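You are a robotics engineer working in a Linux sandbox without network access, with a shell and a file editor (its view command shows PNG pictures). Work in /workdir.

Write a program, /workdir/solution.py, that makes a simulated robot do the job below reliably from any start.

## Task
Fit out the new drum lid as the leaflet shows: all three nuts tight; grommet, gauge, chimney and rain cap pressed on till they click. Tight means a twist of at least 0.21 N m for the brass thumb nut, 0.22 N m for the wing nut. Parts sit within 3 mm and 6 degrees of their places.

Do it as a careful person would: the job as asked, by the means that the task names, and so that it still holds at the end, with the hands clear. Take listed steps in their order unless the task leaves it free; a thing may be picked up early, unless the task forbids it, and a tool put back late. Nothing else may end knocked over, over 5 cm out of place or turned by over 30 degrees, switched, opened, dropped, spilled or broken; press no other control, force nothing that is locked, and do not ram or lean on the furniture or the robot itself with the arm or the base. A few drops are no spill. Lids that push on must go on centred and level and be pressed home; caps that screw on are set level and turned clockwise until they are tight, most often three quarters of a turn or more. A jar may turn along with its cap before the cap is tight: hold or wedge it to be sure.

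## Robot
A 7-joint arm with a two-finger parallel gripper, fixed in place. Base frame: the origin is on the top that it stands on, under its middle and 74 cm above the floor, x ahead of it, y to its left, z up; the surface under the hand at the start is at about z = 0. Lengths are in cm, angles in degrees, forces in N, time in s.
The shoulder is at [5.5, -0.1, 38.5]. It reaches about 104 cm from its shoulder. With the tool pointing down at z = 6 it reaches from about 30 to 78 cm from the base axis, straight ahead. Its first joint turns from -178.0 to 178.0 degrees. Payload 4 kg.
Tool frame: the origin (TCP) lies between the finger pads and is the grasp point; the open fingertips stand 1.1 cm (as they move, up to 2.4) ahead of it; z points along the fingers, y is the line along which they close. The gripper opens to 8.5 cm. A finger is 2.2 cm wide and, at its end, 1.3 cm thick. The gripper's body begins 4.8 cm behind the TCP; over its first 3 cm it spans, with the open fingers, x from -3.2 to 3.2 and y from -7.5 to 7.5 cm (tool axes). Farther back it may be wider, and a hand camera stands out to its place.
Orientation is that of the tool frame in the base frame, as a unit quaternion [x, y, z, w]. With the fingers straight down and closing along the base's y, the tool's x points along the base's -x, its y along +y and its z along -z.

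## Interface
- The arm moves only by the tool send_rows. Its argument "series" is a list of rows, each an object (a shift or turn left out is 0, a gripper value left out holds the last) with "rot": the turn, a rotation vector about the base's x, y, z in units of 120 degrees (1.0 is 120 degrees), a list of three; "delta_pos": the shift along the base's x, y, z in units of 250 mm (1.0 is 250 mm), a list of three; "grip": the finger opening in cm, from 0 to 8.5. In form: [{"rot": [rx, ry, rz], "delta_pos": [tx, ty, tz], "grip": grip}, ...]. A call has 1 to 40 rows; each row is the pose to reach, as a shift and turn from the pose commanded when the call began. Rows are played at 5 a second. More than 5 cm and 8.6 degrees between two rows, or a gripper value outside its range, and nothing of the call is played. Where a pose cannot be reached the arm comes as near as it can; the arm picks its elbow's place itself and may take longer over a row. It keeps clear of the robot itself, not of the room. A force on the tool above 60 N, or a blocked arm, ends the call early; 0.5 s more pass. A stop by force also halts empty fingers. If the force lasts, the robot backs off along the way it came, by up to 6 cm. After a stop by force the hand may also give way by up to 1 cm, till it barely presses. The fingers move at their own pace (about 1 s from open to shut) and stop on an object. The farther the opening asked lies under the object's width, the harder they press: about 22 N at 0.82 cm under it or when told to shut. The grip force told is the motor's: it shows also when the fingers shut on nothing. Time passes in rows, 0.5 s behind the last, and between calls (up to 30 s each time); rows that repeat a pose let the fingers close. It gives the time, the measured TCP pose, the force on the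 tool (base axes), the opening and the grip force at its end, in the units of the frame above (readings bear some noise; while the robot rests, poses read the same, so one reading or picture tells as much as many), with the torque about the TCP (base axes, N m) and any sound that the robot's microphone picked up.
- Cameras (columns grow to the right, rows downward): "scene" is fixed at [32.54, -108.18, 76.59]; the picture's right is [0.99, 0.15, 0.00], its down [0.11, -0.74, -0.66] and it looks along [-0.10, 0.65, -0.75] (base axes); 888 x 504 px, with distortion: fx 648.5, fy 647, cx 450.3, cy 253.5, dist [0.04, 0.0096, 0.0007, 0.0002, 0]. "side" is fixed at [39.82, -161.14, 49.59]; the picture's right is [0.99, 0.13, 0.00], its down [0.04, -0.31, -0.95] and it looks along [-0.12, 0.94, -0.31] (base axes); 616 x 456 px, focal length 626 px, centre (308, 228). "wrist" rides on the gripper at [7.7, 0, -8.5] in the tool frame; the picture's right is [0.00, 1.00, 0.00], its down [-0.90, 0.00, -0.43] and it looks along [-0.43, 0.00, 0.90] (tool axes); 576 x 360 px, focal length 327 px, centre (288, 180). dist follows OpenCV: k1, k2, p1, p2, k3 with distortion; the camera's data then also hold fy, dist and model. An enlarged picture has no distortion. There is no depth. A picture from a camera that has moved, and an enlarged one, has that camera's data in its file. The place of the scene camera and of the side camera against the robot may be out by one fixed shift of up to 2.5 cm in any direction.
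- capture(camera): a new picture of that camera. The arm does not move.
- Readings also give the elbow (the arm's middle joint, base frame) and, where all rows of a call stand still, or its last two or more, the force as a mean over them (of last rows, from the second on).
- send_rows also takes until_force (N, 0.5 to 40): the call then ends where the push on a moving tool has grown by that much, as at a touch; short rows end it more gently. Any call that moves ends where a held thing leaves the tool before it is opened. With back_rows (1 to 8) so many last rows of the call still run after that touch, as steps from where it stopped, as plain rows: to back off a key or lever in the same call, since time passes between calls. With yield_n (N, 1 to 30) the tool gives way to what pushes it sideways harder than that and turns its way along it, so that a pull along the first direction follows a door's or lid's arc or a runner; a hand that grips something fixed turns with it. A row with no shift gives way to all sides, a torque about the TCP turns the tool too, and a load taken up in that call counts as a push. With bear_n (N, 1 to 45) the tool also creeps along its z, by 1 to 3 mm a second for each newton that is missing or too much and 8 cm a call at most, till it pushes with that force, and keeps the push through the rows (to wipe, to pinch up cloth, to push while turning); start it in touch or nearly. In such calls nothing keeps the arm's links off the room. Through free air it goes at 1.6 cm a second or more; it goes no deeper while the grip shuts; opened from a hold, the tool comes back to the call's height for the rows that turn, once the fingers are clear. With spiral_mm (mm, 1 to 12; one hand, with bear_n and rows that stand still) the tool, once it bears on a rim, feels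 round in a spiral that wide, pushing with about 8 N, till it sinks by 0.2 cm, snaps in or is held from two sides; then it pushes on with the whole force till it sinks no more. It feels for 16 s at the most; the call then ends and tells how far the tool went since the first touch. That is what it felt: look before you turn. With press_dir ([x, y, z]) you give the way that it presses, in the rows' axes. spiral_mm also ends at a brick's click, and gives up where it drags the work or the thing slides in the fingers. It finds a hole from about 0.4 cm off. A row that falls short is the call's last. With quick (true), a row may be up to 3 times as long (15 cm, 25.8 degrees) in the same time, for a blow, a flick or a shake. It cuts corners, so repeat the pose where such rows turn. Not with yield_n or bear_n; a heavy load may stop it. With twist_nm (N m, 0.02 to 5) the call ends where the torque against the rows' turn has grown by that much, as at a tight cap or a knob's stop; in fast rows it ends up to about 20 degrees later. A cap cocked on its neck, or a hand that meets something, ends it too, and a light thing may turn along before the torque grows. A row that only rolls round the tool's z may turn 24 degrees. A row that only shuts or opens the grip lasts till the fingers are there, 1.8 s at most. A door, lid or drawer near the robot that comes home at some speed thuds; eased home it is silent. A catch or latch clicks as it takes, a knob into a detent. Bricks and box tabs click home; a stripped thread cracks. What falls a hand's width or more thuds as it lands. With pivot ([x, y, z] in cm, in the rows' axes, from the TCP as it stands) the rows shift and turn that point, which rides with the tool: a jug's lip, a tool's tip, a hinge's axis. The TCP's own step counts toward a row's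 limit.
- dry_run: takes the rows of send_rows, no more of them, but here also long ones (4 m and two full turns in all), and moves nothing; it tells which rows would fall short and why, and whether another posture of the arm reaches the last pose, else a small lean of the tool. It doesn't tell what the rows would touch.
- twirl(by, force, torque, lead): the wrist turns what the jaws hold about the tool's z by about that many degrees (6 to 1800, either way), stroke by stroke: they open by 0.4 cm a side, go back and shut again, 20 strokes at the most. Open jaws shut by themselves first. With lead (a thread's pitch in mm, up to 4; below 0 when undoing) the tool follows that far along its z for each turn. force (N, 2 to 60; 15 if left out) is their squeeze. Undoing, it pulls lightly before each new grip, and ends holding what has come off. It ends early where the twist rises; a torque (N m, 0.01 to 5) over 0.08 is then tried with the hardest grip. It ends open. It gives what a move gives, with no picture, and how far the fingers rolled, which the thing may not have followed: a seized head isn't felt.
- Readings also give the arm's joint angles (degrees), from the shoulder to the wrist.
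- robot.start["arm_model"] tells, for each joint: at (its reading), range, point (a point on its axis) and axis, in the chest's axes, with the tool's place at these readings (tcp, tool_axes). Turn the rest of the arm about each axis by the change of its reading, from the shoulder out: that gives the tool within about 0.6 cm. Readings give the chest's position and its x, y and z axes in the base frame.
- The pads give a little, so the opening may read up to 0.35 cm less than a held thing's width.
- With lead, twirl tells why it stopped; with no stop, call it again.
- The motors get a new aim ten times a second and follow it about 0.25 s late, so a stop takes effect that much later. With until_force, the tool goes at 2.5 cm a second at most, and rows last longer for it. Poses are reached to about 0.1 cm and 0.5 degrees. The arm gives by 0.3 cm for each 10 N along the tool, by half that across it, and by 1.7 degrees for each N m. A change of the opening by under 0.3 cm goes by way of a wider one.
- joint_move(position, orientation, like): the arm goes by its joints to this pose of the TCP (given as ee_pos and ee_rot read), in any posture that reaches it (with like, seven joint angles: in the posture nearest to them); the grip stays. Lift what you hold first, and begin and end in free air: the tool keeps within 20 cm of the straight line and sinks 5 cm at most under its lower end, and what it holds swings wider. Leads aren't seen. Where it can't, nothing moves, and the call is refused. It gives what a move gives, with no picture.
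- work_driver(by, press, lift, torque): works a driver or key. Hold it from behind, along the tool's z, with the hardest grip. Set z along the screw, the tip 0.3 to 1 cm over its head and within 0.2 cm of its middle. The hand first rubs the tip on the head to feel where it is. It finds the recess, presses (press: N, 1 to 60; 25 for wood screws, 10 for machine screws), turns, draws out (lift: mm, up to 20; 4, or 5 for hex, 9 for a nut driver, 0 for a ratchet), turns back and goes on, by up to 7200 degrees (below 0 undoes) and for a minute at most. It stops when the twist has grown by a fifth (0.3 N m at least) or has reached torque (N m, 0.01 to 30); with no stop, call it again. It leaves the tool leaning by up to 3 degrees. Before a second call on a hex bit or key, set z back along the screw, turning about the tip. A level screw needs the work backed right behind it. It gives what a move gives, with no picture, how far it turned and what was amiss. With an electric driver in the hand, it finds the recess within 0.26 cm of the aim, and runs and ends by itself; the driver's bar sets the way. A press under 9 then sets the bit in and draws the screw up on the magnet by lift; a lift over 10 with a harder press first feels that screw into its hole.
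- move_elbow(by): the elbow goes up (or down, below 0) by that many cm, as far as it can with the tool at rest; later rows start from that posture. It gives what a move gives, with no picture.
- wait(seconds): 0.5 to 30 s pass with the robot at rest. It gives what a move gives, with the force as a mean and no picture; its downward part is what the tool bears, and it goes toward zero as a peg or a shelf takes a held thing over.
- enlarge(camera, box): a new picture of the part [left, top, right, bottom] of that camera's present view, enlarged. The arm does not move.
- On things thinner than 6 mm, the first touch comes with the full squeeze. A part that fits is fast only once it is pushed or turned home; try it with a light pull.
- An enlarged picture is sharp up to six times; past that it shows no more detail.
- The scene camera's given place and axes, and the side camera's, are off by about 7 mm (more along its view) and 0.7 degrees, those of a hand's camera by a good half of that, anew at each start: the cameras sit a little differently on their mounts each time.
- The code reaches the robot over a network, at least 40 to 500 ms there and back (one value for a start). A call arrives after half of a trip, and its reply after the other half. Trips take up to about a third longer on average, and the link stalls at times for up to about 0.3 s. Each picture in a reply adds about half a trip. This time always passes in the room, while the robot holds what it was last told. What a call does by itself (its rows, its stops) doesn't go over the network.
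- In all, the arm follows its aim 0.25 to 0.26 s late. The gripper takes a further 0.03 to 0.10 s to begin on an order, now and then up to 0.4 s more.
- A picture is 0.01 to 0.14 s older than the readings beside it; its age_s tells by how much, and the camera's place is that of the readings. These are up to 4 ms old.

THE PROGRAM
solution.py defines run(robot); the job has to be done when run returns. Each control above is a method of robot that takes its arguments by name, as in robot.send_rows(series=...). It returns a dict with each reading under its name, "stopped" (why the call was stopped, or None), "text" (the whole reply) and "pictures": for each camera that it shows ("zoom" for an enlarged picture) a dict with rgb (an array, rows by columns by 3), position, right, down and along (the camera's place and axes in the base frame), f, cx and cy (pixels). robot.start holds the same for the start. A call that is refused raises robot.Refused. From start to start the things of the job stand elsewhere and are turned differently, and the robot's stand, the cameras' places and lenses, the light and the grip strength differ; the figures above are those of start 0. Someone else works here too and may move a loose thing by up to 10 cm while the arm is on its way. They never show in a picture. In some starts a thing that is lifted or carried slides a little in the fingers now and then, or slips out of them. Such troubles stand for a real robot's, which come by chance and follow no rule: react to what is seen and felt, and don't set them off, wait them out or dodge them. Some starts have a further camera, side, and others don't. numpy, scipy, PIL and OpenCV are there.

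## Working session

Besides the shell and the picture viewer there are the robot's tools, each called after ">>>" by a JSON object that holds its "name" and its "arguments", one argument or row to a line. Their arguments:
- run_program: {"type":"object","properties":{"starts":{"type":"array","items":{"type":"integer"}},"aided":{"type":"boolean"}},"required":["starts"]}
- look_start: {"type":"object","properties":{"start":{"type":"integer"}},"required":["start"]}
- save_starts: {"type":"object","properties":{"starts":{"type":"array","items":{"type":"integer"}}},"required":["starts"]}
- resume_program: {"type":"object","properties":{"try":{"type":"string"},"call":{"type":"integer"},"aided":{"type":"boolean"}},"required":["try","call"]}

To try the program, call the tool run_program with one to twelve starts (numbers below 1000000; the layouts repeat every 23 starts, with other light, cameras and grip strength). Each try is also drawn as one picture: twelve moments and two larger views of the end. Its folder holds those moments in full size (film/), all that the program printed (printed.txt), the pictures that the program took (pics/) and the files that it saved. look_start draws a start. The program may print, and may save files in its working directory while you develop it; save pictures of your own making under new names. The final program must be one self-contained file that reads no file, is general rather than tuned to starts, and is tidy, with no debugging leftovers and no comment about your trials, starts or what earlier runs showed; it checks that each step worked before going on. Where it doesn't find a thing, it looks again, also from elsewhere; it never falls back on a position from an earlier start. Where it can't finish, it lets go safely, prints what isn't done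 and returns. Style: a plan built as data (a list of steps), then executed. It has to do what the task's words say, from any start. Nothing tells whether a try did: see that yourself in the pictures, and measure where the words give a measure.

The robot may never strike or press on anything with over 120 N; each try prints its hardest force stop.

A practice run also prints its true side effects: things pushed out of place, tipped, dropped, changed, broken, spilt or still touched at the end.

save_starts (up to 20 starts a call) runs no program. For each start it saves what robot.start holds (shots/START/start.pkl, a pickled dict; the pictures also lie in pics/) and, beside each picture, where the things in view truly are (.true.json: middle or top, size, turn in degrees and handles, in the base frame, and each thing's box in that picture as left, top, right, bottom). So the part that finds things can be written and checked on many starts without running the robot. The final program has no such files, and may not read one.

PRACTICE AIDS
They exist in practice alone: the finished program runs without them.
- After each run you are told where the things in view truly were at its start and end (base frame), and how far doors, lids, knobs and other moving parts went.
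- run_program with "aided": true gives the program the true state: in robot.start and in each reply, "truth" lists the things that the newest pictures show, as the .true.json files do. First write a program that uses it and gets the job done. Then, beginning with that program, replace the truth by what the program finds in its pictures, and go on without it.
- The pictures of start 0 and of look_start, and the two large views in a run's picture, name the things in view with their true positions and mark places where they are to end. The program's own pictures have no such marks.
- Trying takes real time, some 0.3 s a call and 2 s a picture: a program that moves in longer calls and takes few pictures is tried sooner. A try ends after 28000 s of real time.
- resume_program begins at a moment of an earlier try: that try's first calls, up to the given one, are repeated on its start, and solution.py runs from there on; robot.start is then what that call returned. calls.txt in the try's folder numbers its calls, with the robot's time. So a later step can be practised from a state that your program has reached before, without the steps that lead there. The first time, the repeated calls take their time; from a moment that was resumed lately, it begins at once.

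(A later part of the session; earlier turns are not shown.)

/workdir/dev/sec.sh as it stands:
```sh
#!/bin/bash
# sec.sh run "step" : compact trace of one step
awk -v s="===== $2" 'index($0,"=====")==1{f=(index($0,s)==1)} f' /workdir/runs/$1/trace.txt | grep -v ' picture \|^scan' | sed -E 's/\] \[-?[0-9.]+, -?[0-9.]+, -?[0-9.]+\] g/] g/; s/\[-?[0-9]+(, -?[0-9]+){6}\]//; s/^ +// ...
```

```bash
cd /workdir/dev; ./sec.sh 025_start117 "damper" 200 | grep -vE "^[0-9]+ send [0-9]+ \[" | cut -c1-200; ./sec.sh 025_start117 "wing" 200 | grep -E "^(refine|check|sink|recog|best)" | cut -c1-200
```

```text
===== damper disc call 415
recognise disc q 0.66 [ 36.11 -49.52   2.06] tilt 0.0 yaw -44.8 | true-est [-0.01  0.02  0.19] tilt 0 yaw -45.0 [0.8s]
best square lean 0 slants 0/0 w 7.40 hand [0.   0.   1.28] cost 0.00 pick [ 58.23   0.    41.29 -76.61] place [ 40.53   0.    17.24 -50.01] target [  8.78 -40.54   4.5 ] tilt 0 yaw -45 [0.1s]
refine disc [0.1, 0.1, 0.1] q 0.69 moved [ 0.08 -0.01 -0.1 ] [0. 0. 0.] [ 36.19 -49.53   1.96] tilt 0.0 yaw -44.8 | true-est [-0.09  0.03  0.29] tilt 0 yaw -45.0
refine disc [0.2, 0.2, 0.2] q 0.58 moved [ 0.02 -0.03 -0.01] [0.   0.   0.17] [ 36.13 -49.55   2.05] tilt 0.0 yaw -44.6 | true-est [-0.03  0.05  0.2 ] tilt 0 yaw -45.0
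423 send 7 until=5.0 [36.07, -49.56, 3.81] F [-0.5, 0.6, -0.3] g 8.51 0.1   
424 send 6 until=2.5 [36.11, -49.57, 3.32] F [-0.2, 0.0, -0.4] g 8.51 0.0   
426 send 17 until=8.0 [36.11, -49.62, 11.2] F [0.8, -1.1, -0.8] g 7.38 31.9   
refine disc [0.15, 0.05, 0.15] q 0.73 moved [0.2  0.04 0.04] [-0.42  0.18  0.11] [  8.96 -40.55   9.5 ] tilt 0.4 yaw -45.3 | true-est [-0.06  0.05  0.15] tilt 0 yaw -46.0
check_hold held [-0.2  -0.11  1.24] [  8.96 -40.55   9.5 ] tilt 0.4 yaw -45.3 | true-est [-0.06  0.05  0.15] tilt 0 yaw -46.0 [0.1s]
refine new drum lid [0.4, 0.4, 0.03] q 0.61 moved [-0.07 -0.03  0.  ] [ 0.    0.   -0.12] [ 14.61 -34.74  -0.  ] tilt 0.0 yaw -45.5 | true-est [-0.01  0.14  0.05] tilt 0 yaw -46.0
432 send 13 until=4.0 [8.46, -40.65, 7.23] F [0.9, 0.6, -1.5] g 7.38 31.8   
433 send 5 until=4.0 [8.43, -40.56, 6.23] F [0.8, -0.1, -0.9] g 7.38 31.6   
434 send 9 until=4.0 [8.45, -40.6, 6.06] F [-0.6, 1.5, 0.8] g 7.36 31.5   row 4: FORCE by as much as was asked; th
436 send 8 until=4.0 [8.45, -40.61, 6.04] F [1.1, 0.6, 0.0] g 7.36 31.1   row 5: FORCE by as much as was asked; th
sink left 0.31 of 2.40 [0.0s]
recognise disc q 0.73 [  8.68 -40.45   4.3 ] tilt 0.0 yaw -52.2 | true-est [-0.08  0.05  0.25] tilt 0 yaw -53.0 [0.8s]
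best square lean 0 slants 0/0 w 7.40 hand [0.   0.   1.49] cost 1.84 pick [ 40.43   0.    17.38 -26.79] place [ 40.54   0.    17.55 -20.  ] target [  8.69 -40.56   4.5 ] tilt 0 yaw -45 [0.1s]
refine disc [0.1, 0.1, 0.1] q 0.77 moved [-0.01 -0.07 -0.12] [0. 0. 0.] [  8.67 -40.52   4.38] tilt 0.0 yaw -52.2 | true-est [-0.07  0.12  0.17] tilt 0 yaw -53.0
refine disc [0.2, 0.2, 0.2] q 0.69 moved [ 0.   -0.   -0.19] [ 0.    0.   -0.05] [  8.69 -40.46   4.31] tilt 0.0 yaw -52.3 | true-est [-0.09  0.06  0.24] tilt 0 yaw -53.0
447 send 6 until=5.0 [8.69, -40.51, 6.27] F [-0.4, -0.4, 1.8] g 8.51 0.0   
448 send 11 until=2.5 [8.58, -40.52, 5.58] F [-0.1, 0.3, 1.0] g 8.51 0.5   row 8: FORCE by as much as was asked; th
451 send 11 until=8.0 [8.62, -40.4, 10.61] F [-0.3, 0.2, 0.1] g 7.38 32.1   
refine disc [0.15, 0.05, 0.15] q 0.73 moved [ 0.1   0.03 -0.07] [ 0.15 -0.31 -0.08] [  8.65 -40.52   9.29] tilt 0.1 yaw -45.6 | true-est [-0.05  0.02  0.16] tilt 0 yaw -46.0
check_hold held [-0.16 -0.09  1.72] [  8.65 -40.52   9.29] tilt 0.1 yaw -45.6 | true-est [-0.05  0.02  0.16] tilt 0 yaw -46.0 [0.1s]
refine new drum lid [0.4, 0.4, 0.03] q 0.66 moved [ 0.04 -0.05  0.07] [ 0.    0.   -0.08] [ 14.65 -34.78   0.06] tilt 0.0 yaw -45.5 | true-est [-0.05  0.18 -0.01] tilt 0 yaw -46.0
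457 send 13 until=4.0 [8.69, -40.75, 8.42] F [0.5, 0.3, 0.0] g 7.38 31.7   row 9: FORCE by as much as was asked; th
459 send 8 until=4.0 [8.66, -40.75, 8.42] F [0.6, 0.1, -0.4] g 7.38 32.0   row 4: FORCE by as much as was asked; th
sink left 2.21 of 2.40 [0.0s]
refine disc [0.15, 0.05, 0.15] q 0.73 moved [-0.01 -0.01 -0.03] [ 0.22 -0.15 -0.06] [  8.81 -40.62   9.39] tilt 0.4 yaw -45.7 | true-est [-0.11  0.02  0.16] tilt 0 yaw -46.0
check_hold held [-0.14 -0.08  1.74] [  8.81 -40.62   9.39] tilt 0.4 yaw -45.7 | true-est [-0.11  0.02  0.16] tilt 0 yaw -46.0 [0.1s]
refine new drum lid [0.4, 0.4, 0.03] q 0.70 moved [-0.01 -0.01  0.05] [0.   0.   0.02] [ 14.64 -34.79   0.05] tilt 0.0 yaw -45.5 | true-est [-0.04  0.19  0.  ] tilt 0 yaw -46.0
466 send 13 until=4.0 [8.43, -40.73, 8.43] F [-0.8, 0.0, 0.7] g 7.38 31.9   row 10: FORCE by as much as was asked; t
468 send 8 until=4.0 [8.42, -40.71, 8.43] F [-0.1, 0.9, 0.7] g 7.38 31.9   row 4: FORCE by as much as was asked; th
sink left 2.19 of 2.40 [0.0s]
refine disc [0.15, 0.05, 0.15] q 0.73 moved [ 0.01  0.   -0.  ] [ 0.14 -0.11 -0.05] [  8.48 -40.58   9.45] tilt 0.3 yaw -45.7 | true-est [-0.08 -0.02  0.2 ] tilt 0 yaw -46.0
check_hold held [-0.15 -0.09  1.75] [  8.48 -40.58   9.45] tilt 0.3 yaw -45.7 | true-est [-0.08 -0.02  0.2 ] tilt 0 yaw -46.0 [0.1s]
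refine new drum lid [0.4, 0.4, 0.03] q 0.71 moved [-0.02  0.03  0.06] [0.   0.   0.02] [ 14.62 -34.77   0.05] tilt 0.0 yaw -45.5 | true-est [-0.02  0.17 -0.  ] tilt 0 yaw -46.0
474 send 13 until=4.0 [8.71, -40.72, 8.39] F [-0.6, 1.5, 0.5] g 7.38 32.2   row 10: FORCE by as much as was asked; t
476 send 7 until=4.0 [8.72, -40.7, 8.39] F [0.4, -0.2, -1.1] g 7.38 32.6   row 4: FORCE by as much as was asked; th
sink left 2.15 of 2.40 [0.0s]
refine disc [0.15, 0.05, 0.15] q 0.73 moved [-0.    0.02 -0.02] [ 0.01 -0.02 -0.02] [  8.87 -40.6    9.53] tilt 0.2 yaw -45.3 | true-est [-0.07  0.    0.22] tilt 0 yaw -46.0
check_hold held [-0.17 -0.08  1.76] [  8.87 -40.6    9.53] tilt 0.2 yaw -45.3 | true-est [-0.07  0.    0.22] tilt 0 yaw -46.0 [0.1s]
refine new drum lid [0.4, 0.4, 0.03] q 0.69 moved [ 0.02 -0.01  0.05] [ 0.    0.   -0.04] [ 14.64 -34.78   0.05] tilt 0.0 yaw -45.5 | true-est [-0.04  0.18  0.  ] tilt 0 yaw -46.0
484 send 13 until=4.0 [8.51, -40.64, 8.43] F [-0.2, 1.0, 0.2] g 7.38 31.9   row 8: FORCE by as much as was asked; th
486 send 7 until=4.0 [8.45, -40.75, 8.43] F [-0.4, -0.4, 0.4] g 7.38 32.2   row 4: FORCE by as much as was asked; th
sink left 2.17 of 2.40 [0.0s]
refine disc [0.15, 0.05, 0.15] q 0.72 moved [0.01 0.01 0.03] [ 0.14 -0.05 -0.  ] [  8.84 -40.57   9.45] tilt 0.2 yaw -45.8 | true-est [-0.14 -0.03  0.2 ] tilt 0 yaw -46.0
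check_hold held [-0.18 -0.09  1.73] [  8.84 -40.57   9.45] tilt 0.2 yaw -45.8 | true-est [-0.14 -0.03  0.2 ] tilt 0 yaw -46.0 [0.1s]
refine new drum lid [0.4, 0.4, 0.03] q 0.71 moved [0.01 0.   0.07] [0.   0.   0.03] [ 14.65 -34.77   0.06] tilt 0.0 yaw -45.5 | true-est [-0.05  0.17 -0.01] tilt 0 yaw -46.0
492 send 13 until=4.0 [8.68, -40.49, 7.87] F [0.0, -0.4, -1.1] g 7.38 32.0   
493 send 5 until=4.0 [8.72, -40.59, 6.73] F [-0.7, -0.5, 0.4] g 7.38 32.5   
494 send 10 until=4.0 [8.57, -40.57, 6.1] F [0.5, -0.2, 0.2] g 7.38 32.5   row 9: FORCE by as much as was asked; th
496 send 3 until=4.0 [8.57, -40.56, 6.08] F [2.3, -0.6, 2.0] g 7.38 32.1   
sink left -0.15 of 2.40 [0.0s]
recognise disc q 0.73 [  8.66 -40.48   4.33] tilt 0.0 yaw -45.6 | true-est [-0.06  0.08  0.22] tilt 0 yaw -46.0 [0.8s]
PRINT damper disc: in place
recognise wing q 0.73 [ 37.54 -72.18   0.93] tilt 0.0 yaw -44.5 | true-est [-0.04  0.08  0.07] tilt 0 yaw -45.0 [1.4s]
best square lean 16 slants 16/16 w 1.45 hand [-0.55  0.    2.7 ] cost 2.46 pick [70.63  8.16 52.78 28.33] place [ 38.37  50.97  20.62 131.73] target [  8.68 -40.55   5.2 ] tilt 0 yaw -15 [0.1s]
refine wing [0.1, 0.1, 0.1] q 0.72 moved [ 0.01 -0.03  0.06] [0. 0. 0.] [ 37.55 -72.21   1.06] tilt 0.0 yaw -44.5 | true-est [-0.05  0.11 -0.06] tilt 0 yaw -45.0
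refine wing [0.2, 0.2, 0.2] q 0.67 moved [-0.   -0.   -0.05] [ 0.    0.   -0.08] [ 37.53 -72.18   0.95] tilt 0.0 yaw -44.6 | true-est [-0.03  0.08  0.05] tilt 0 yaw -45.0
refine wing [0.15, 0.05, 0.15] q 0.48 moved [-0.02  0.04  0.04] [-0.13  0.12 -0.14] [  8.43 -40.49   9.26] tilt 0.3 yaw -15.5 | true-est [-0.13 -0.01  0.04] tilt 1 yaw -23.0
check_hold held [-0.26 -0.03  2.65] [  8.43 -40.49   9.26] tilt 0.3 yaw -15.5 | true-est [-0.13 -0.01  0.04] tilt 1 yaw -23.0 [0.1s]
refine new drum lid [0.4, 0.4, 0.03] q 0.52 moved [-0.03  0.06  0.03] [ 0.    0.   -0.06] [ 14.56 -34.66   0.03] tilt 0.0 yaw -45.5 | true-est [0.04 0.06 0.02] tilt 0 yaw -46.0
sink left 1.59 of 1.70 [0.0s]
refine wing [0.15, 0.05, 0.15] q 0.44 moved [-0.03  0.01 -0.1 ] [-0.14  0.05 -0.19] [  8.6  -40.38   9.37] tilt 0.1 yaw -15.7 | true-est [-0.1  -0.01  0.13] tilt 1 yaw -23.0
check_hold held [-0.31 -0.03  2.73] [  8.6  -40.38   9.37] tilt 0.1 yaw -15.7 | true-est [-0.1  -0.01  0.13] tilt 1 yaw -23.0 [1.3s]
refine new drum lid [0.4, 0.4, 0.03] q 0.51 moved [-0.   -0.01  0.03] [0.   0.   0.03] [ 14.56 -34.66   0.03] tilt 0.0 yaw -45.4 | true-est [0.04 0.06 0.02] tilt 0 yaw -46.0
sink left 1.60 of 1.70 [0.0s]
refine wing [0.15, 0.05, 0.15] q 0.49 moved [-0.03  0.06 -0.11] [-0.2  -0.16  0.1 ] [  8.63 -40.58   9.22] tilt 0.4 yaw -15.3 | true-est [-0.02 -0.03  0.18] tilt 0 yaw -23.0
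check_hold held [-0.38 -0.08  2.83] [  8.63 -40.58   9.22] tilt 0.4 yaw -15.3 | true-est [-0.02 -0.03  0.18] tilt 0 yaw -23.0 [0.1s]
refine new drum lid [0.4, 0.4, 0.03] q 0.55 moved [ 0.01 -0.    0.02] [ 0.   0.  -0.1] [ 14.56 -34.66   0.02] tilt 0.0 yaw -45.5 | true-est [0.04 0.06 0.03] tilt 0 yaw -46.0
sink left 1.46 of 1.70 [0.0s]
refine wing [0.15, 0.05, 0.15] q 0.49 moved [-0.03  0.02 -0.07] [-0.18 -0.18  0.02] [  8.68 -40.54   9.34] tilt 0.3 yaw -15.2 | true-est [ 0.03 -0.06  0.26] tilt 1 yaw -23.0
check_hold held [-0.44 -0.09  2.88] [  8.68 -40.54   9.34] tilt 0.3 yaw -15.2 | true-est [ 0.03 -0.06  0.26] tilt 1 yaw -23.0 [0.1s]
refine new drum lid [0.4, 0.4, 0.03] q 0.53 moved [-0.01  0.    0.04] [0.   0.   0.01] [ 14.55 -34.66   0.03] tilt 0.0 yaw -45.5 | true-est [0.05 0.06 0.02] tilt 0 yaw -46.0
sink left 1.43 of 1.70 [0.0s]
refine wing [0.15, 0.05, 0.15] q 0.49 moved [-0.04 -0.02 -0.05] [-0.06 -0.   -0.03] [  8.53 -40.53   9.37] tilt 0.3 yaw -15.3 | true-est [ 0.07 -0.06  0.33] tilt 1 yaw -23.0
check_hold held [-0.48 -0.06  2.92] [  8.53 -40.53   9.37] tilt 0.3 yaw -15.3 | true-est [ 0.07 -0.06  0.33] tilt 1 yaw -23.0 [0.1s]
refine new drum lid [0.4, 0.4, 0.03] q 0.53 moved [ 0.   -0.01  0.03] [0.   0.   0.05] [ 14.56 -34.67   0.02] tilt 0.0 yaw -45.5 | true-est [0.04 0.07 0.03] tilt 0 yaw -46.0
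sink left 0.29 of 1.70 [0.0s]
recognise wing q 0.76 [  8.75 -40.52   5.73] tilt 0.0 yaw -24.2 | true-est [-0.05  0.12  0.07] tilt 0 yaw -24.0 [1.3s]
recognise wing q 0.77 [  8.77 -40.53   5.12] tilt 0.0 yaw -52.0 | true-est [-0.07  0.03  0.08] tilt 0 yaw -52.0 [1.3s]
```

```bash
cd /workdir/dev; ./sec.sh 025_start99 "grommet" 200 | cut -c1-200 | sed -n '13,60p'; ./sec.sh 025_start98 "first thumb" 200 | grep -E "^(refine|check|sink|recog|best)" | cut -c1-200
```

```text
590 send 8 until=8.0 [48.08, -60.28, 7.85] F [0.0, -0.6, 0.2] g 2.47 40.2   
591 send 16 [25.19, -32.9, 10.17] F [-0.33, 0.25, 0.14] g 2.47 39.6   
refine grommet [0.15, 0.05, 0.15] q 0.75 moved [-0.12  0.04 -0.11] [-0.15  0.15  0.  ] [ 24.73 -33.13   6.77] tilt 0.3 yaw -35.4 | true-est [ 0.07 -0.07  0.03] tilt 0 yaw -80.0
check_hold held [-0.22  0.11  3.43] [ 24.73 -33.13   6.77] tilt 0.3 yaw -35.4 | true-est [ 0.07 -0.07  0.03] tilt 0 yaw -80.0 [0.0s]
refine new drum lid [0.4, 0.4, 0.03] q 0.57 moved [0.05 0.01 0.08] [ 0.    0.   -0.31] [ 15.2  -33.47   0.07] tilt 0.0 yaw -50.6 | true-est [ 0.1  -0.03 -0.02] tilt 0 yaw -51.0
594 send 4 [25.31, -33.09, 8.19] F [-0.2, 0.2, 0.5] g 2.47 39.5   
595 send 13 until=4.0 [25.32, -33.06, 7.14] F [-0.5, -0.1, 0.7] g 2.47 40.1   
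596 send 5 until=4.0 [25.37, -33.06, 7.09] F [0.2, -0.4, 0.2] g 2.47 39.5   row 4: FORCE by as much as was asked; th
597 send 3 [25.37, -33.05, 7.09] F [0.07, -0.16, -0.02] g 2.47 39.7   
598 send 4 until=4.0 [25.38, -33.05, 7.09] F [0.7, -0.3, 0.3] g 2.47 39.9   row 4: FORCE by as much as was asked; th
sink left -0.00 of 0.80 [0.0s]
599 send 22 until=8.0 [25.38, -33.05, 7.09] F [-0.2, 1.0, 0.8] g 2.47 40.3   row 5: FORCE by as much as was asked; th
600 send 22 until=14.0 [25.37, -33.01, 7.15] F [-0.6, 0.9, 3.6] g 2.47 40.3   row 7: FORCE by as much as was asked; th
601 send 22 until=22.0 [25.37, -33.04, 7.15] F [-0.8, 0.6, 2.6] g 2.47 39.3   row 11: FORCE by as much as was asked; t
602 send 7 until=6.0 [25.38, -33.08, 7.61] F [0.0, 0.4, 0.5] g 2.47 39.4   
603 send 2 [25.38, -33.08, 7.6] F [-0.19, -0.14, 0.25] g 3.91 0.0   
604 send 4 [25.72, -32.87, 9.55] F [0.5, 0.6, -0.1] g 3.91 0.0   
605 send 1 [25.73, -32.77, 10.57] F [1.1, -0.1, 0.4] g 3.91 0.2   
606 send 17 [29.22, -31.62, 16.94] F [0.23, 0.32, 0.16] g 8.51 0.1   
608 send 7 [21.5, -36.03, 16.76] F [-0.22, 0.25, -0.11] g 8.51 0.0   
recognise grommet q 0.95 [ 24.92 -33.25   3.79] tilt 0.0 yaw -36.0 | true-est [ 0.08 -0.15  0.11] tilt 0 yaw -75.0 [0.7s]
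best square lean 0 slants 0/0 w 2.60 hand [0.   0.   3.36] cost 0.13 pick [38.41  0.   16.09 83.57] place [38.43  0.   15.97 84.04] target [ 24.88 -33.29   3.7 ] tilt 0 yaw -36 [0.0s]
610 send 16 [24.94, -33.23, 10.02] F [-0.11, -0.26, -0.19] g 4.02 0.0   
refine grommet [0.1, 0.1, 0.1] q 0.91 moved [ 0.03 -0.02  0.05] [0. 0. 0.] [ 24.95 -33.27   3.84] tilt 0.0 yaw -36.0 | true-est [ 0.05 -0.13  0.06] tilt 0 yaw -75.0
refine grommet [0.2, 0.2, 0.2] q 0.83 moved [ 0.01 -0.01  0.03] [0. 0. 0.] [ 24.93 -33.27   3.81] tilt 0.0 yaw -36.0 | true-est [ 0.07 -0.13  0.09] tilt 0 yaw -75.0
612 send 2 [24.94, -33.23, 10.02] F [-0.6, 1.5, -0.3] g 4.02 0.2   
613 send 6 until=5.0 [24.92, -33.26, 7.6] F [-0.1, -0.1, -0.4] g 4.02 0.0   
614 send 6 until=2.5 [24.9, -33.29, 7.14] F [0.4, 0.5, 0.5] g 4.02 0.1   
615 send 2 [24.91, -33.31, 7.15] F [0.06, -0.32, -0.01] g 2.57 40.4   
616 send 7 until=8.0 [24.88, -33.29, 9.75] F [0.3, -0.9, 0.5] g 2.57 39.1   
617 send 2 [24.78, -33.3, 10.3] F [1.6, 0.1, 0.0] g 2.57 39.8   
refine grommet [0.15, 0.05, 0.15] q 0.83 moved [-0.02  0.06 -0.06] [-0.    0.09  0.  ] [ 24.78 -33.21   6.91] tilt 0.4 yaw -35.6 | true-est [ 0.02 -0.09  0.09] tilt 1 yaw -76.0
check_hold held [ 0.04 -0.06  3.39] [ 24.78 -33.21   6.91] tilt 0.4 yaw -35.6 | true-est [ 0.02 -0.09  0.09] tilt 1 yaw -76.0 [0.1s]
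refine new drum lid [0.4, 0.4, 0.03] q 0.54 moved [0.12 0.04 0.04] [0.   0.   0.08] [ 15.32 -33.43   0.03] tilt 0.0 yaw -50.5 | true-est [-0.02 -0.07  0.02] tilt 0 yaw -51.0
620 send 4 [25.06, -33.27, 8.29] F [-0.4, 0.6, 0.0] g 2.57 39.9   
621 send 2 [24.94, -33.31, 8.26] F [0.3, -0.1, -0.1] g 2.57 39.6   
622 send 13 until=4.0 [24.95, -33.32, 7.14] F [-0.9, -0.1, 2.2] g 2.57 39.7   
623 send 5 until=4.0 [24.92, -33.34, 7.04] F [0.0, 0.5, -0.5] g 2.57 39.6  snap row 3: FORCE by as much as was asked; th
sink left -0.04 of 0.80 [0.0s]
624 send 2 [24.95, -33.33, 7.08] F [0.0, -0.26, -0.04] g 4.05 0.1   
625 send 3 [24.94, -33.41, 9.05] F [-0.1, 1.1, 1.0] g 4.05 0.1   
626 send 1 [24.98, -33.34, 9.92] F [0.7, -0.2, 0.0] g 4.05 0.0   
627 send 16 [21.57, -36.04, 16.32] F [-0.01, 0.21, -0.19] g 8.52 0.0   
629 send 7 [29.12, -31.49, 16.31] F [0.15, 0.37, -0.1] g 8.52 0.1   
recognise grommet q 0.89 [ 24.92 -33.22   3.63] tilt 0.0 yaw -35.5 | true-est [ 0.08 -0.08  0.07] tilt 0 yaw -76.0 [0.5s]
PRINT grommet: latched
recognise thumb q 0.58 [ 36.45 -61.76   0.9 ] tilt 0.0 yaw 0.0 | true-est [-0.05 -0.14  0.15] tilt 0 yaw -45.0 [0.3s]
best square lean 0 slants 0/0 w 2.85 hand [0.   0.   2.69] cost 0.00 pick [68.66  0.   62.4  63.4 ] place [29.35  0.    9.64 79.33] target [ 10.55 -29.18   8.5 ] tilt 0 yaw -1 [0.1s]
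refine thumb [0.1, 0.1, 0.1] q 0.70 moved [ 0.15 -0.1   0.19] [0. 0. 0.] [ 36.6  -61.86   1.19] tilt 0.0 yaw 0.0 | true-est [-0.2  -0.04 -0.14] tilt 0 yaw -45.0
refine thumb [0.2, 0.2, 0.2] q 0.54 moved [ 0.04 -0.05  0.03] [0. 0. 0.] [ 36.49 -61.81   1.03] tilt 0.0 yaw 0.0 | true-est [-0.09 -0.09  0.02] tilt 0 yaw -45.0
refine thumb [0.15, 0.05, 0.15] q 0.74 moved [0.09 0.02 0.1 ] [-0.05  0.96 -0.  ] [ 10.5  -29.04  12.38] tilt 1.0 yaw -1.1 | true-est [-0.21 -0.06 -0.13] tilt 1 yaw -46.0
check_hold held [ 0.13 -0.02  2.68] [ 10.5  -29.04  12.38] tilt 1.0 yaw -1.1 | true-est [-0.21 -0.06 -0.13] tilt 1 yaw -46.0 [0.0s]
refine new drum lid [0.4, 0.4, 0.03] q 0.46 moved [-0.05 -0.08 -0.07] [0.   0.   0.02] [ 14.52 -33.44  -0.08] tilt 0.0 yaw -46.2 | true-est [-0.02  0.04  0.13] tilt 0 yaw -46.0
sink left 1.44 of 1.40 [0.0s]
refine thumb [0.15, 0.05, 0.15] q 0.76 moved [-0.02  0.03 -0.02] [-0.06  0.45  0.  ] [ 10.5  -29.26  12.38] tilt 0.4 yaw -1.3 | true-est [-0.21 -0.04 -0.13] tilt 1 yaw -46.0
check_hold held [ 0.1  -0.05  2.7 ] [ 10.5  -29.26  12.38] tilt 0.4 yaw -1.3 | true-est [-0.21 -0.04 -0.13] tilt 1 yaw -46.0 [0.1s]
refine new drum lid [0.4, 0.4, 0.03] q 0.47 moved [-0.02  0.03 -0.07] [0.   0.   0.07] [ 14.5  -33.41  -0.07] tilt 0.0 yaw -46.1 | true-est [0.   0.01 0.12] tilt 0 yaw -46.0
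sink left 1.49 of 1.40 [0.0s]
refine thumb [0.15, 0.05, 0.15] q 0.75 moved [-0.05 -0.01  0.01] [-0.07  0.2   0.  ] [ 10.38 -29.18  12.51] tilt 0.1 yaw -1.1 | true-est [-0.18 -0.02 -0.16] tilt 1 yaw -46.0
check_hold held [ 0.06 -0.04  2.69] [ 10.38 -29.18  12.51] tilt 0.1 yaw -1.1 | true-est [-0.18 -0.02 -0.16] tilt 1 yaw -46.0 [0.0s]
refine new drum lid [0.4, 0.4, 0.03] q 0.44 moved [ 0.01  0.   -0.05] [ 0.    0.   -0.06] [ 14.5  -33.41  -0.05] tilt 0.0 yaw -46.2 | true-est [-0.    0.01  0.1 ] tilt 0 yaw -46.0
sink left 0.90 of 1.40 [0.0s]
recognise thumb q 0.64 [ 10.57 -29.18   9.36] tilt 0.0 yaw -1.1 | true-est [-0.07 -0.02 -0.11] tilt 0 yaw -46.0 [0.4s]
recognise thumb q 0.59 [ 10.63 -29.09   8.57] tilt 0.0 yaw -44.3 | true-est [-0.03 -0.01 -0.12] tilt 0 yaw -66.0 [0.4s]
```

```bash
cd /workdir/dev && ls && cat build.sh && ./build.sh final && wc /workdir/solution.py && awk 'length>120' /workdir/solution.py | wc -l
```

```text
bak
build.sh
data.py
devtail.py
landings.pkl
lib.py
meas.py
mock.py
mont.py
p1_geometry.py
p2_shapes.py
p3_vision.py
p4_arm.py
p5_job.py
p6_plan.py
pairs.pkl
rawx.sh
rec.py
sec.sh
sub.py
t1.py
t10.py
t11.py
t12.py
t13.py
t14.py
t15.py
t16.py
t17.py
t18.py
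t19.py
t2.py
t20.py
t21.py
t22.py
t23.py
t24.py
t25.py
t26.py
t27.py
t28.py
t29.py
t3.py
t30.py
t31.py
t32.py
t33.py
t34.py
t35.py
t35b.py
t36.py
t37.py
t38.py
t39.py
t4.py
t40.py
t41.py
t42.py
t43.py
t44.py
t45.py
t46.py
t47.py
t48.py
t49.py
t5.py
t50.py
t51.py
t52.py
t53.py
t54.py
t6.py
t7.py
t8.py
t9.py
x_overturn.py
#!/bin/bash
# usage: build.sh final | build.sh dev "extra python"
cd /workdir/dev
cat p1_geometry.py p2_shapes.py p3_vision.py p4_arm.py p5_job.py p6_plan.py > ../solution.py
if [ "$1" = dev ]; then cat devtail.py >> ../solution.py; printf '_SKIP = []\n%s\n' "$2" >> ../solution.py; fi
python3 -c "import ast;ast.parse(open('../solution.py').read())"; wc -l ../solution.py
1711 ../solution.py
 1711 10190 86346 /workdir/solution.py
1
```

```bash
cd /workdir/dev && cat p1_geometry.py p2_shapes.py
```

```text
"""Fit out a drum lid: find each part with the hand camera, carry it to its place and fasten it.

Lengths are in cm, angles in degrees, forces in N and torques in N m.
"""
import math
from contextlib import suppress
from dataclasses import dataclass, replace
from functools import cached_property, lru_cache
from itertools import chain, product

import cv2
import numpy as np
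from scipy import ndimage
from scipy.spatial.transform import Rotation

UP = np.array([0.0, 0.0, 1.0])


class Trouble(Exception):
    """An attempt did not work out."""


class NoRoom(Trouble):
    """The hand camera cannot be brought to see a spot."""


class Impasse(Exception):
    """A step cannot be done."""


# ------------------------------------------------------------------ geometry

def length(v):
    return np.linalg.norm(v, axis=-1)


def unit(v):
    return v / np.maximum(length(v), 1e-9)[..., None]


def turn(rotvec):
    return Rotation.from_rotvec(rotvec, degrees=True).as_matrix()


def spin(angle):
    c, s = math.cos(math.radians(angle)), math.sin(math.radians(angle))
    return np.array([[c, -s, 0], [s, c, 0], [0, 0, 1]])


def pitch(angle):
    c, s = math.cos(math.radians(angle)), math.sin(math.radians(angle))
    return np.array([[c, 0, s], [0, 1, 0], [-s, 0, c]])


def rotvec_of(matrix):
    return Rotation.from_matrix(matrix).as_rotvec(degrees=True)


def angle_between(a, b):
    return float(np.degrees(np.arccos(np.clip(unit(a) @ unit(b), -1, 1))))


def swing(a, b):
    """The shortest turn that takes direction a to direction b, as a rotation vector."""
    return unit(np.cross(a, b)) * angle_between(a, b)


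def wrap(angle, period=360.0):
    return (angle + period / 2) % period - period / 2


def bearing(v):
    return float(np.degrees(np.arctan2(v[1], v[0])))


def at_height(p, z):
    return np.array([p[0], p[1], z], float)


def tool_axes(yaw, lean=0.0):
    """Fingers down, camera towards yaw; a positive lean swings the fingers towards yaw."""
    return spin(yaw) @ pitch(-lean) @ np.diag([1.0, -1.0, -1.0])


def fingertip(opening):
    """How far the fingertips stand ahead of the TCP at this opening."""
    return np.sqrt(5.7 ** 2 - (opening / 2 - 0.6) ** 2) - 3.3


class Pose:
    """A place and a set of axes. Calling it takes points from its frame to the parent frame."""

    def __init__(self, place=(0, 0, 0), axes=np.eye(3)):
        self.place, self.axes = np.array(place, float), np.array(axes, float)

    def __call__(self, points):
        return np.asarray(points, float) @ self.axes.T + self.place

    def __matmul__(self, other):
        return Pose(self(other.place), self.axes @ other.axes)

    def local(self, points):
        return (np.asarray(points, float) - self.place) @ self.axes

    def inverse(self):
        return Pose(-self.place @ self.axes, self.axes.T)

    def shifted(self, by):
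        return Pose(self.place + by, self.axes)

    def raised(self, by):
        return self.shifted(UP * by)

    def turned(self, rotvec, pivot):
        rotation = turn(rotvec)
        return Pose(pivot + rotation @ (self.place - pivot), rotation @ self.axes)

    def spun(self, angle):
        return self @ Pose(axes=spin(angle))

    def flipped(self, thickness):
        """Upside down, for a thing that reaches from z = 0 to this thickness."""
        return self @ Pose(UP * thickness, turn([180, 0, 0]))

    def levelled(self, pivot):
        """Upright or upside down, whichever is nearer."""
        return self.turned(swing(self.axes[:, 2], np.copysign(UP, self.axes[2, 2])), pivot)

    def blended(self, other, share):
        return Pose(self.place + share * (other.place - self.place),
                    turn(share * rotvec_of(other.axes @ self.axes.T)) @ self.axes)

    def towards(self, goal, step):
        """Poses on the straight way to the goal, no more than step cm and 8 degrees apart."""
        count = int(max(length(goal.place - self.place) / step, length(rotvec_of(goal.axes @ self.axes.T)) / 8)) + 1
        return [self.blended(goal, k / count) for k in range(1, count + 1)]

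    @property
    def tilt(self):
        return angle_between(self.axes[:, 2], UP)

    @property
    def yaw(self):
        return bearing(self.levelled(self.place).axes[:, 0])


# ------------------------------------------------------------------ shapes

def line(a, b, step):
    """Points along a straight edge, each followed by the edge's direction."""
    a, b = np.array(a, float), np.array(b, float)
    count = max(1, int(round(length(b - a) / step)))
    points = a + (b - a) * ((np.arange(count) + 0.5) / count)[:, None]
    return np.hstack([points, np.tile(unit(b - a), (count, 1))])


def ring(radius, z, at=(0, 0), step=0.15, arc=(0, 360)):
    """Points along a level circle, each followed by the circle's direction."""
    first, last = np.radians(arc)
    count = max(6, int((last - first) * radius / step))
    angle = first + (last - first) * (np.arange(count) + 0.5) / count
    c, s, zero = np.cos(angle), np.sin(angle), np.zeros(count)
    return np.stack([at[0] + radius * c, at[1] + radius * s, zero + z, -s, c, zero], axis=1)


class Solid:
    """A section (u, z), either turned about an upright axis or drawn out to a thickness."""
    CELL = 0.025

    def __init__(self, section, at=(0, 0), thickness=None, angle=0.0):
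        self.section, self.thickness = np.array(section, float), thickness
        self.frame = Pose([*at, 0], spin(angle))
        self.sides = list(zip(self.section, np.roll(self.section, -1, axis=0)))
        self.corner = self.section.min(axis=0) - 4 * self.CELL
        cells = np.round((self.section - self.corner) / self.CELL).astype(np.int32)
        filled = cv2.fillPoly(np.zeros(cells.max(axis=0)[::-1] + 5, np.uint8), [cells], 1)
        self.core = cv2.erode(filled, np.ones((5, 5), np.uint8)) > 0

    def contains(self, points):
        x, y, z = np.moveaxis(self.frame.local(points), -1, 0)
        u = np.hypot(x, y) if self.thickness is None else x
        row, column = (np.clip((v - low) / self.CELL + 0.5, 0, size - 1).astype(int)
                       for v, low, size in zip((z, u), self.corner[::-1], self.core.shape))
        inside = self.core[row, column]
        return inside if self.thickness is None else inside & (abs(y) < self.thickness / 2 - 0.04)

    def skin(self, step):
        """Points all over the surface."""
        outline = np.vstack([line([a[0], 0, a[1]], [b[0], 0, b[1]], step)[:, :3] for a, b in self.sides])
        outline = np.vstack([outline, np.insert(self.section, 1, 0, axis=1)])
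        if self.thickness is None:
            return self.frame(np.vstack([ring(u, z, step=step)[:, :3] for u, _, z in outline]))
        across = np.linspace(-0.5, 0.5, int(self.thickness / step) + 2) * self.thickness
        return self.frame(np.vstack([outline + [0, y, 0] for y in across]))

    def creases(self, step):
        """The sharp edges."""
        if self.thickness is None:
            return [ring(u, z, self.frame.place, step) for u, z in self.section if u > 0]
        half = self.thickness / 2
        ends = [([a[0], y, a[1]], [b[0], y, b[1]]) for a, b in self.sides for y in (-half, half)]
        ends += [([u, -half, z], [u, half, z]) for u, z in self.section]
        return [line(*self.frame(pair), step) for pair in ends]

    def limbs(self, eye, step):
        """The lines along which a turned wall curves out of sight."""
        if self.thickness is not None:
            return []
        eye, found = self.frame.local(eye), []
        for (r0, z0), (r1, z1) in self.sides:
            if z1 - z0 > 0.25:
                cosine = (r0 + (r1 - r0) / (z1 - z0) * (eye[2] - z0)) / (length(eye[:2]) + 1e-9)
                for sign in (-1, 1) if abs(cosine) < 0.95 else ():
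                    angle = np.arctan2(eye[1], eye[0]) + sign * np.arccos(cosine)
                    c, s = np.cos(angle), np.sin(angle)
                    found.append(line(*self.frame([[r0 * c, r0 * s, z0], [r1 * c, r1 * s, z1]]), step))
        return found


class Shape:
    """What a thing looks like: solids, further marks on them, a colour and its symmetry."""

    def __init__(self, colour, solids, marks=(), smooth=(), step=0.15, period=0, reversible=False):
        self.colour, self.step, self.period, self.reversible = colour, step, period, reversible
        self.sharp, self.solids = list(solids), [*solids, *smooth]
        self.edges = np.vstack([*marks, *(edge for solid in solids for edge in solid.creases(step))])
        self.skin = np.vstack([solid.skin(0.2) for solid in self.solids])
        self.low, self.high = self.skin.min(axis=0), self.skin.max(axis=0)
        self.middle, self.size = (self.low + self.high) / 2, float(max(self.high - self.low))
        self.specks = self.skin[np.random.default_rng(0).integers(len(self.skin), size=200)]

    def hides(self, points, eye):
        """Which of the points lie behind this shape as seen from the eye."""
        towards = unit(eye - points) + 1e-9
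        crossings = np.stack([(self.low - points) / towards, (self.high - points) / towards])
        enter = np.maximum(crossings.min(axis=0).max(axis=1), 0.0)
        leave = crossings.max(axis=0).min(axis=1)
        hidden, near = np.zeros(len(points), bool), leave > enter + 0.05
        steps = enter[near, None] + (leave - enter)[near, None] * np.linspace(0, 1, 40)
        trail = points[near, None] + steps[..., None] * towards[near, None]
        for solid in self.solids if near.any() else ():
            hidden[near] |= solid.contains(trail).any(axis=1)
        return hidden

    def outline(self, eye):
        return np.vstack([self.edges, *(limb for solid in self.sharp for limb in solid.limbs(eye, self.step))])


def tube(inner, outer, low, high, at=(0, 0)):
    return Solid([(inner, low), (outer, low), (outer, high), (inner, high)], at)


def bush(bore, radius, height, lead_in, bevel):
    """A ring standing on z = 0, with its bore's and its outer edges broken."""
    return Solid([(bore, lead_in), (bore + lead_in, 0), (radius - bevel, 0), (radius, bevel), (radius, height - bevel),
                  (radius - bevel, height), (bore + lead_in, height), (bore, height - lead_in)])


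def block(width, depth, low, high, at=(0, 0)):
    return Solid([(-width / 2, low), (width / 2, low), (width / 2, high), (-width / 2, high)], at, depth)


def around(radius, angles, at=(0, 0)):
    return [(at[0] + radius * np.cos(a), at[1] + radius * np.sin(a)) for a in np.radians(angles)]


LID_TOP = 4.5
LONG_STUDS, SHORT_STUD = [(-5.8, 0.0), (5.8, 0.0)], (0.0, -8.3)
GAUGE_HOLE, COLLAR = (6.0, 7.6), (-5.8, 7.6)
DRUM_HEAD = Solid([(0, 0), (16, 0), (15.64, 2.68), (14.3, LID_TOP), (0, LID_TOP)])
LEAFLET_CORNERS = [(-21, -9.6, 0), (21, -9.6, 0), (21, 3.8, 26.5), (-21, 3.8, 26.5)]
WING = [(0.6, 0.3), (1.1, 0.45), (1.9, 1.55), (1.68, 2.2), (1.1, 2.2), (0.6, 1.2)]

LID = Shape("black", [], period=360,
            marks=[ring(15.64, 2.68, step=1.0),
                   *(ring(radius, 5.93, COLLAR, step=0.3) for radius in (2.25, 2.65)),
                   *(ring(0.7, LID_TOP, at) for at in [GAUGE_HOLE, *around(2.3, [45, 135, 225, 315], SHORT_STUD)]),
                   *(ring(0.3, 9.9, at, step=0.1) for at in LONG_STUDS), ring(0.22, 6.9, SHORT_STUD, step=0.1)],
            smooth=[DRUM_HEAD, tube(2.25, 2.65, LID_TOP, 5.93, COLLAR), tube(0, 0.3, LID_TOP, 6.9, SHORT_STUD),
                    *(tube(0, 0.4, LID_TOP, 9.9, at) for at in LONG_STUDS)])
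LID_BLANK = Shape("black", [DRUM_HEAD], step=1.0)
LEAFLET = Shape("print", [], period=360,
                marks=[line(a, b, 1.0) for a, b in zip(LEAFLET_CORNERS, np.roll(LEAFLET_CORNERS, 1, axis=0))],
                smooth=[Solid([(-9.6, 0), (9.6, 0), (3.8, 26.5)], thickness=42, angle=90)])
BOARD = Shape("wood", [block(27, 31, 0, 1.0)], step=0.6, period=180)
SPACER = Shape("steel", [bush(0.45, 0.9, 2.4, 0.1, 0.06)], reversible=True)
BAR = Shape("brown", [block(15.6, 2.6, 0, 1.6)], [ring(0.52, z, at) for at in LONG_STUDS for z in (0, 1.6)],
            step=0.3, period=180, reversible=True)
THUMB_NUT = Shape("brass", [Solid([(0.41, 0.09), (0.5, 0), (0.76, 0), (0.76, 0.5), (1.42, 0.5), (1.42, 1.42),
                                   (1.34, 1.5), (0.5, 1.5), (0.41, 1.41)])])
TAB = Shape("steel", [Solid([(2.2, 0.3), (3.5, 0.3), (3.5, 1.3), (2.2, 1.3)], thickness=0.3, angle=-45)], step=0.1)
DISC = Shape("steel", [tube(0.36, 3.7, 0, 0.3), *TAB.solids],
             [ring(0.75, z, at) for at in around(2.3, [0, 90, 180, 270]) for z in (0, 0.3)], step=0.2, period=360)
WASHER = Shape("copper", [bush(0.35, 1.1, 0.4, 0.06, 0.05)], reversible=True)
WING_NUT = Shape("steel", [bush(0.31, 0.73, 1.2, 0.06, 0.04),
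                           *(Solid(WING, thickness=0.37, angle=angle) for angle in (0, 180))], period=180)
GROMMET = Shape("blue", [Solid([(0.22, 0), (0.5, 0), (0.67, 0.35), (0.67, 0.85), (1.29, 0.85), (1.29, 1.96), (1.25, 2.0),
                                (0.37, 2.0), (0.22, 1.85)])])
GAUGE = Shape("steel", [Solid([(0, 0), (0.18, 0.5), (0.18, 4.2), (0.45, 4.2), (0.45, 4.9), (2.3, 4.9), (2.3, 6.02),
                               (2.15, 6.1), (0, 6.1)])],
              [*(ring(radius, 6.1, step=0.1, arc=(90, 140)) for radius in (1.72, 1.98)),
               *(line((-0.15 + side, -0.15 - side, 6.1), (-1.05 + side, -1.05 - side, 6.1), 0.1)
                 for side in (-0.03, 0.03))],
              step=0.2, period=360)
DIAL = Shape("print", [tube(0, 1.4, 6.0, 6.1)])
CHIMNEY = Shape("steel", [bush(1.9, 2.2, 7.0, 0.05, 0.07)], step=0.3, reversible=True)
RAIN_CAP = Shape("red", [Solid([(2.25, 0), (2.65, 0), (2.65, 1.5), (1.83, 1.5)]),
                         Solid([(0, 2.7), (2.8, 2.7), (2.8, 3.0), (0, 4.0)])], step=0.2)

# For parts whose head looks the same either way up: the stem, the height of the head's middle,
# and how much of a stem's outline the head's own markings may feign.
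STEMS = {THUMB_NUT: (Shape("brass", [tube(0, 0.76, 0, 0.5)]), 1.0, 0.35),
         GROMMET: (Shape("blue", [Solid([(0, 0), (0.5, 0), (0.67, 0.35), (0.67, 0.8), (0, 0.8)])]), 1.4, 0.2),
         GAUGE: (Shape("steel", [tube(0, 0.18, 0.5, 4.2)]), 5.5, 0.38)}
# The ribs, posts and blocks on which parts are kept on the board, in the parts' frames.
HOLDERS = {BAR: Shape("wood", [block(1.0, 4.0, -1.0, 0.0, (x, 0)) for x in (-4, 4)]),
           DISC: Shape("wood", [tube(0, 1.2, -1.2, -0.2)]),
           WASHER: Shape("wood", [tube(0, 0.55, -1.0, -0.2)]),
           GROMMET: Shape("wood", [tube(0, 2.4, -0.4, 0.6)]),
           GAUGE: Shape("wood", [tube(0, 2.4, -0.4, 4.0)])}


class Body:
    """A thing in the room, together with whatever has been fitted to it."""

    def __init__(self, shape, pose=None):
        self.shape, self.pose, self.fitted, self.reversible = shape, pose, [], shape.reversible

    def at(self, pose):
        twin = Body(self.shape, pose)
        twin.fitted = self.fitted
        return twin

    def pieces(self):
        return [(self.shape, self.pose), *((part.shape, self.pose @ part.pose) for part in self.fitted)]

    @property
    def middle(self):
        return self.pose(self.shape.middle)

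    @property
    def lowest(self):
        skin = self.skin()
        return skin[skin[:, 2].argmin()]

    def overturned(self):
        """The pose in which its two ends have changed places."""
        return self.pose.flipped(self.shape.high[2])

    def skin(self):
        return np.vstack([pose(shape.skin) for shape, pose in self.pieces()])

    def outline(self, eye, others=()):
        """The edge points that can be seen from the eye, and the edges' directions there."""
        edges = [(shape.outline(pose.local(eye)), pose) for shape, pose in self.pieces()]
        points = np.vstack([pose(edge[:, :3]) for edge, pose in edges])
        directions = np.vstack([edge[:, 3:] @ pose.axes.T for edge, pose in edges])
        sight = unit(self.middle - eye)
        for body in (self, *others):
            for shape, pose in body.pieces():
                if length(np.cross(pose(shape.middle) - eye, sight)) < 0.8 * (shape.size + self.shape.size):
                    seen = ~shape.hides(pose.local(points), pose.local(eye))
                    points, directions = points[seen], directions[seen]
        return points, directions
```

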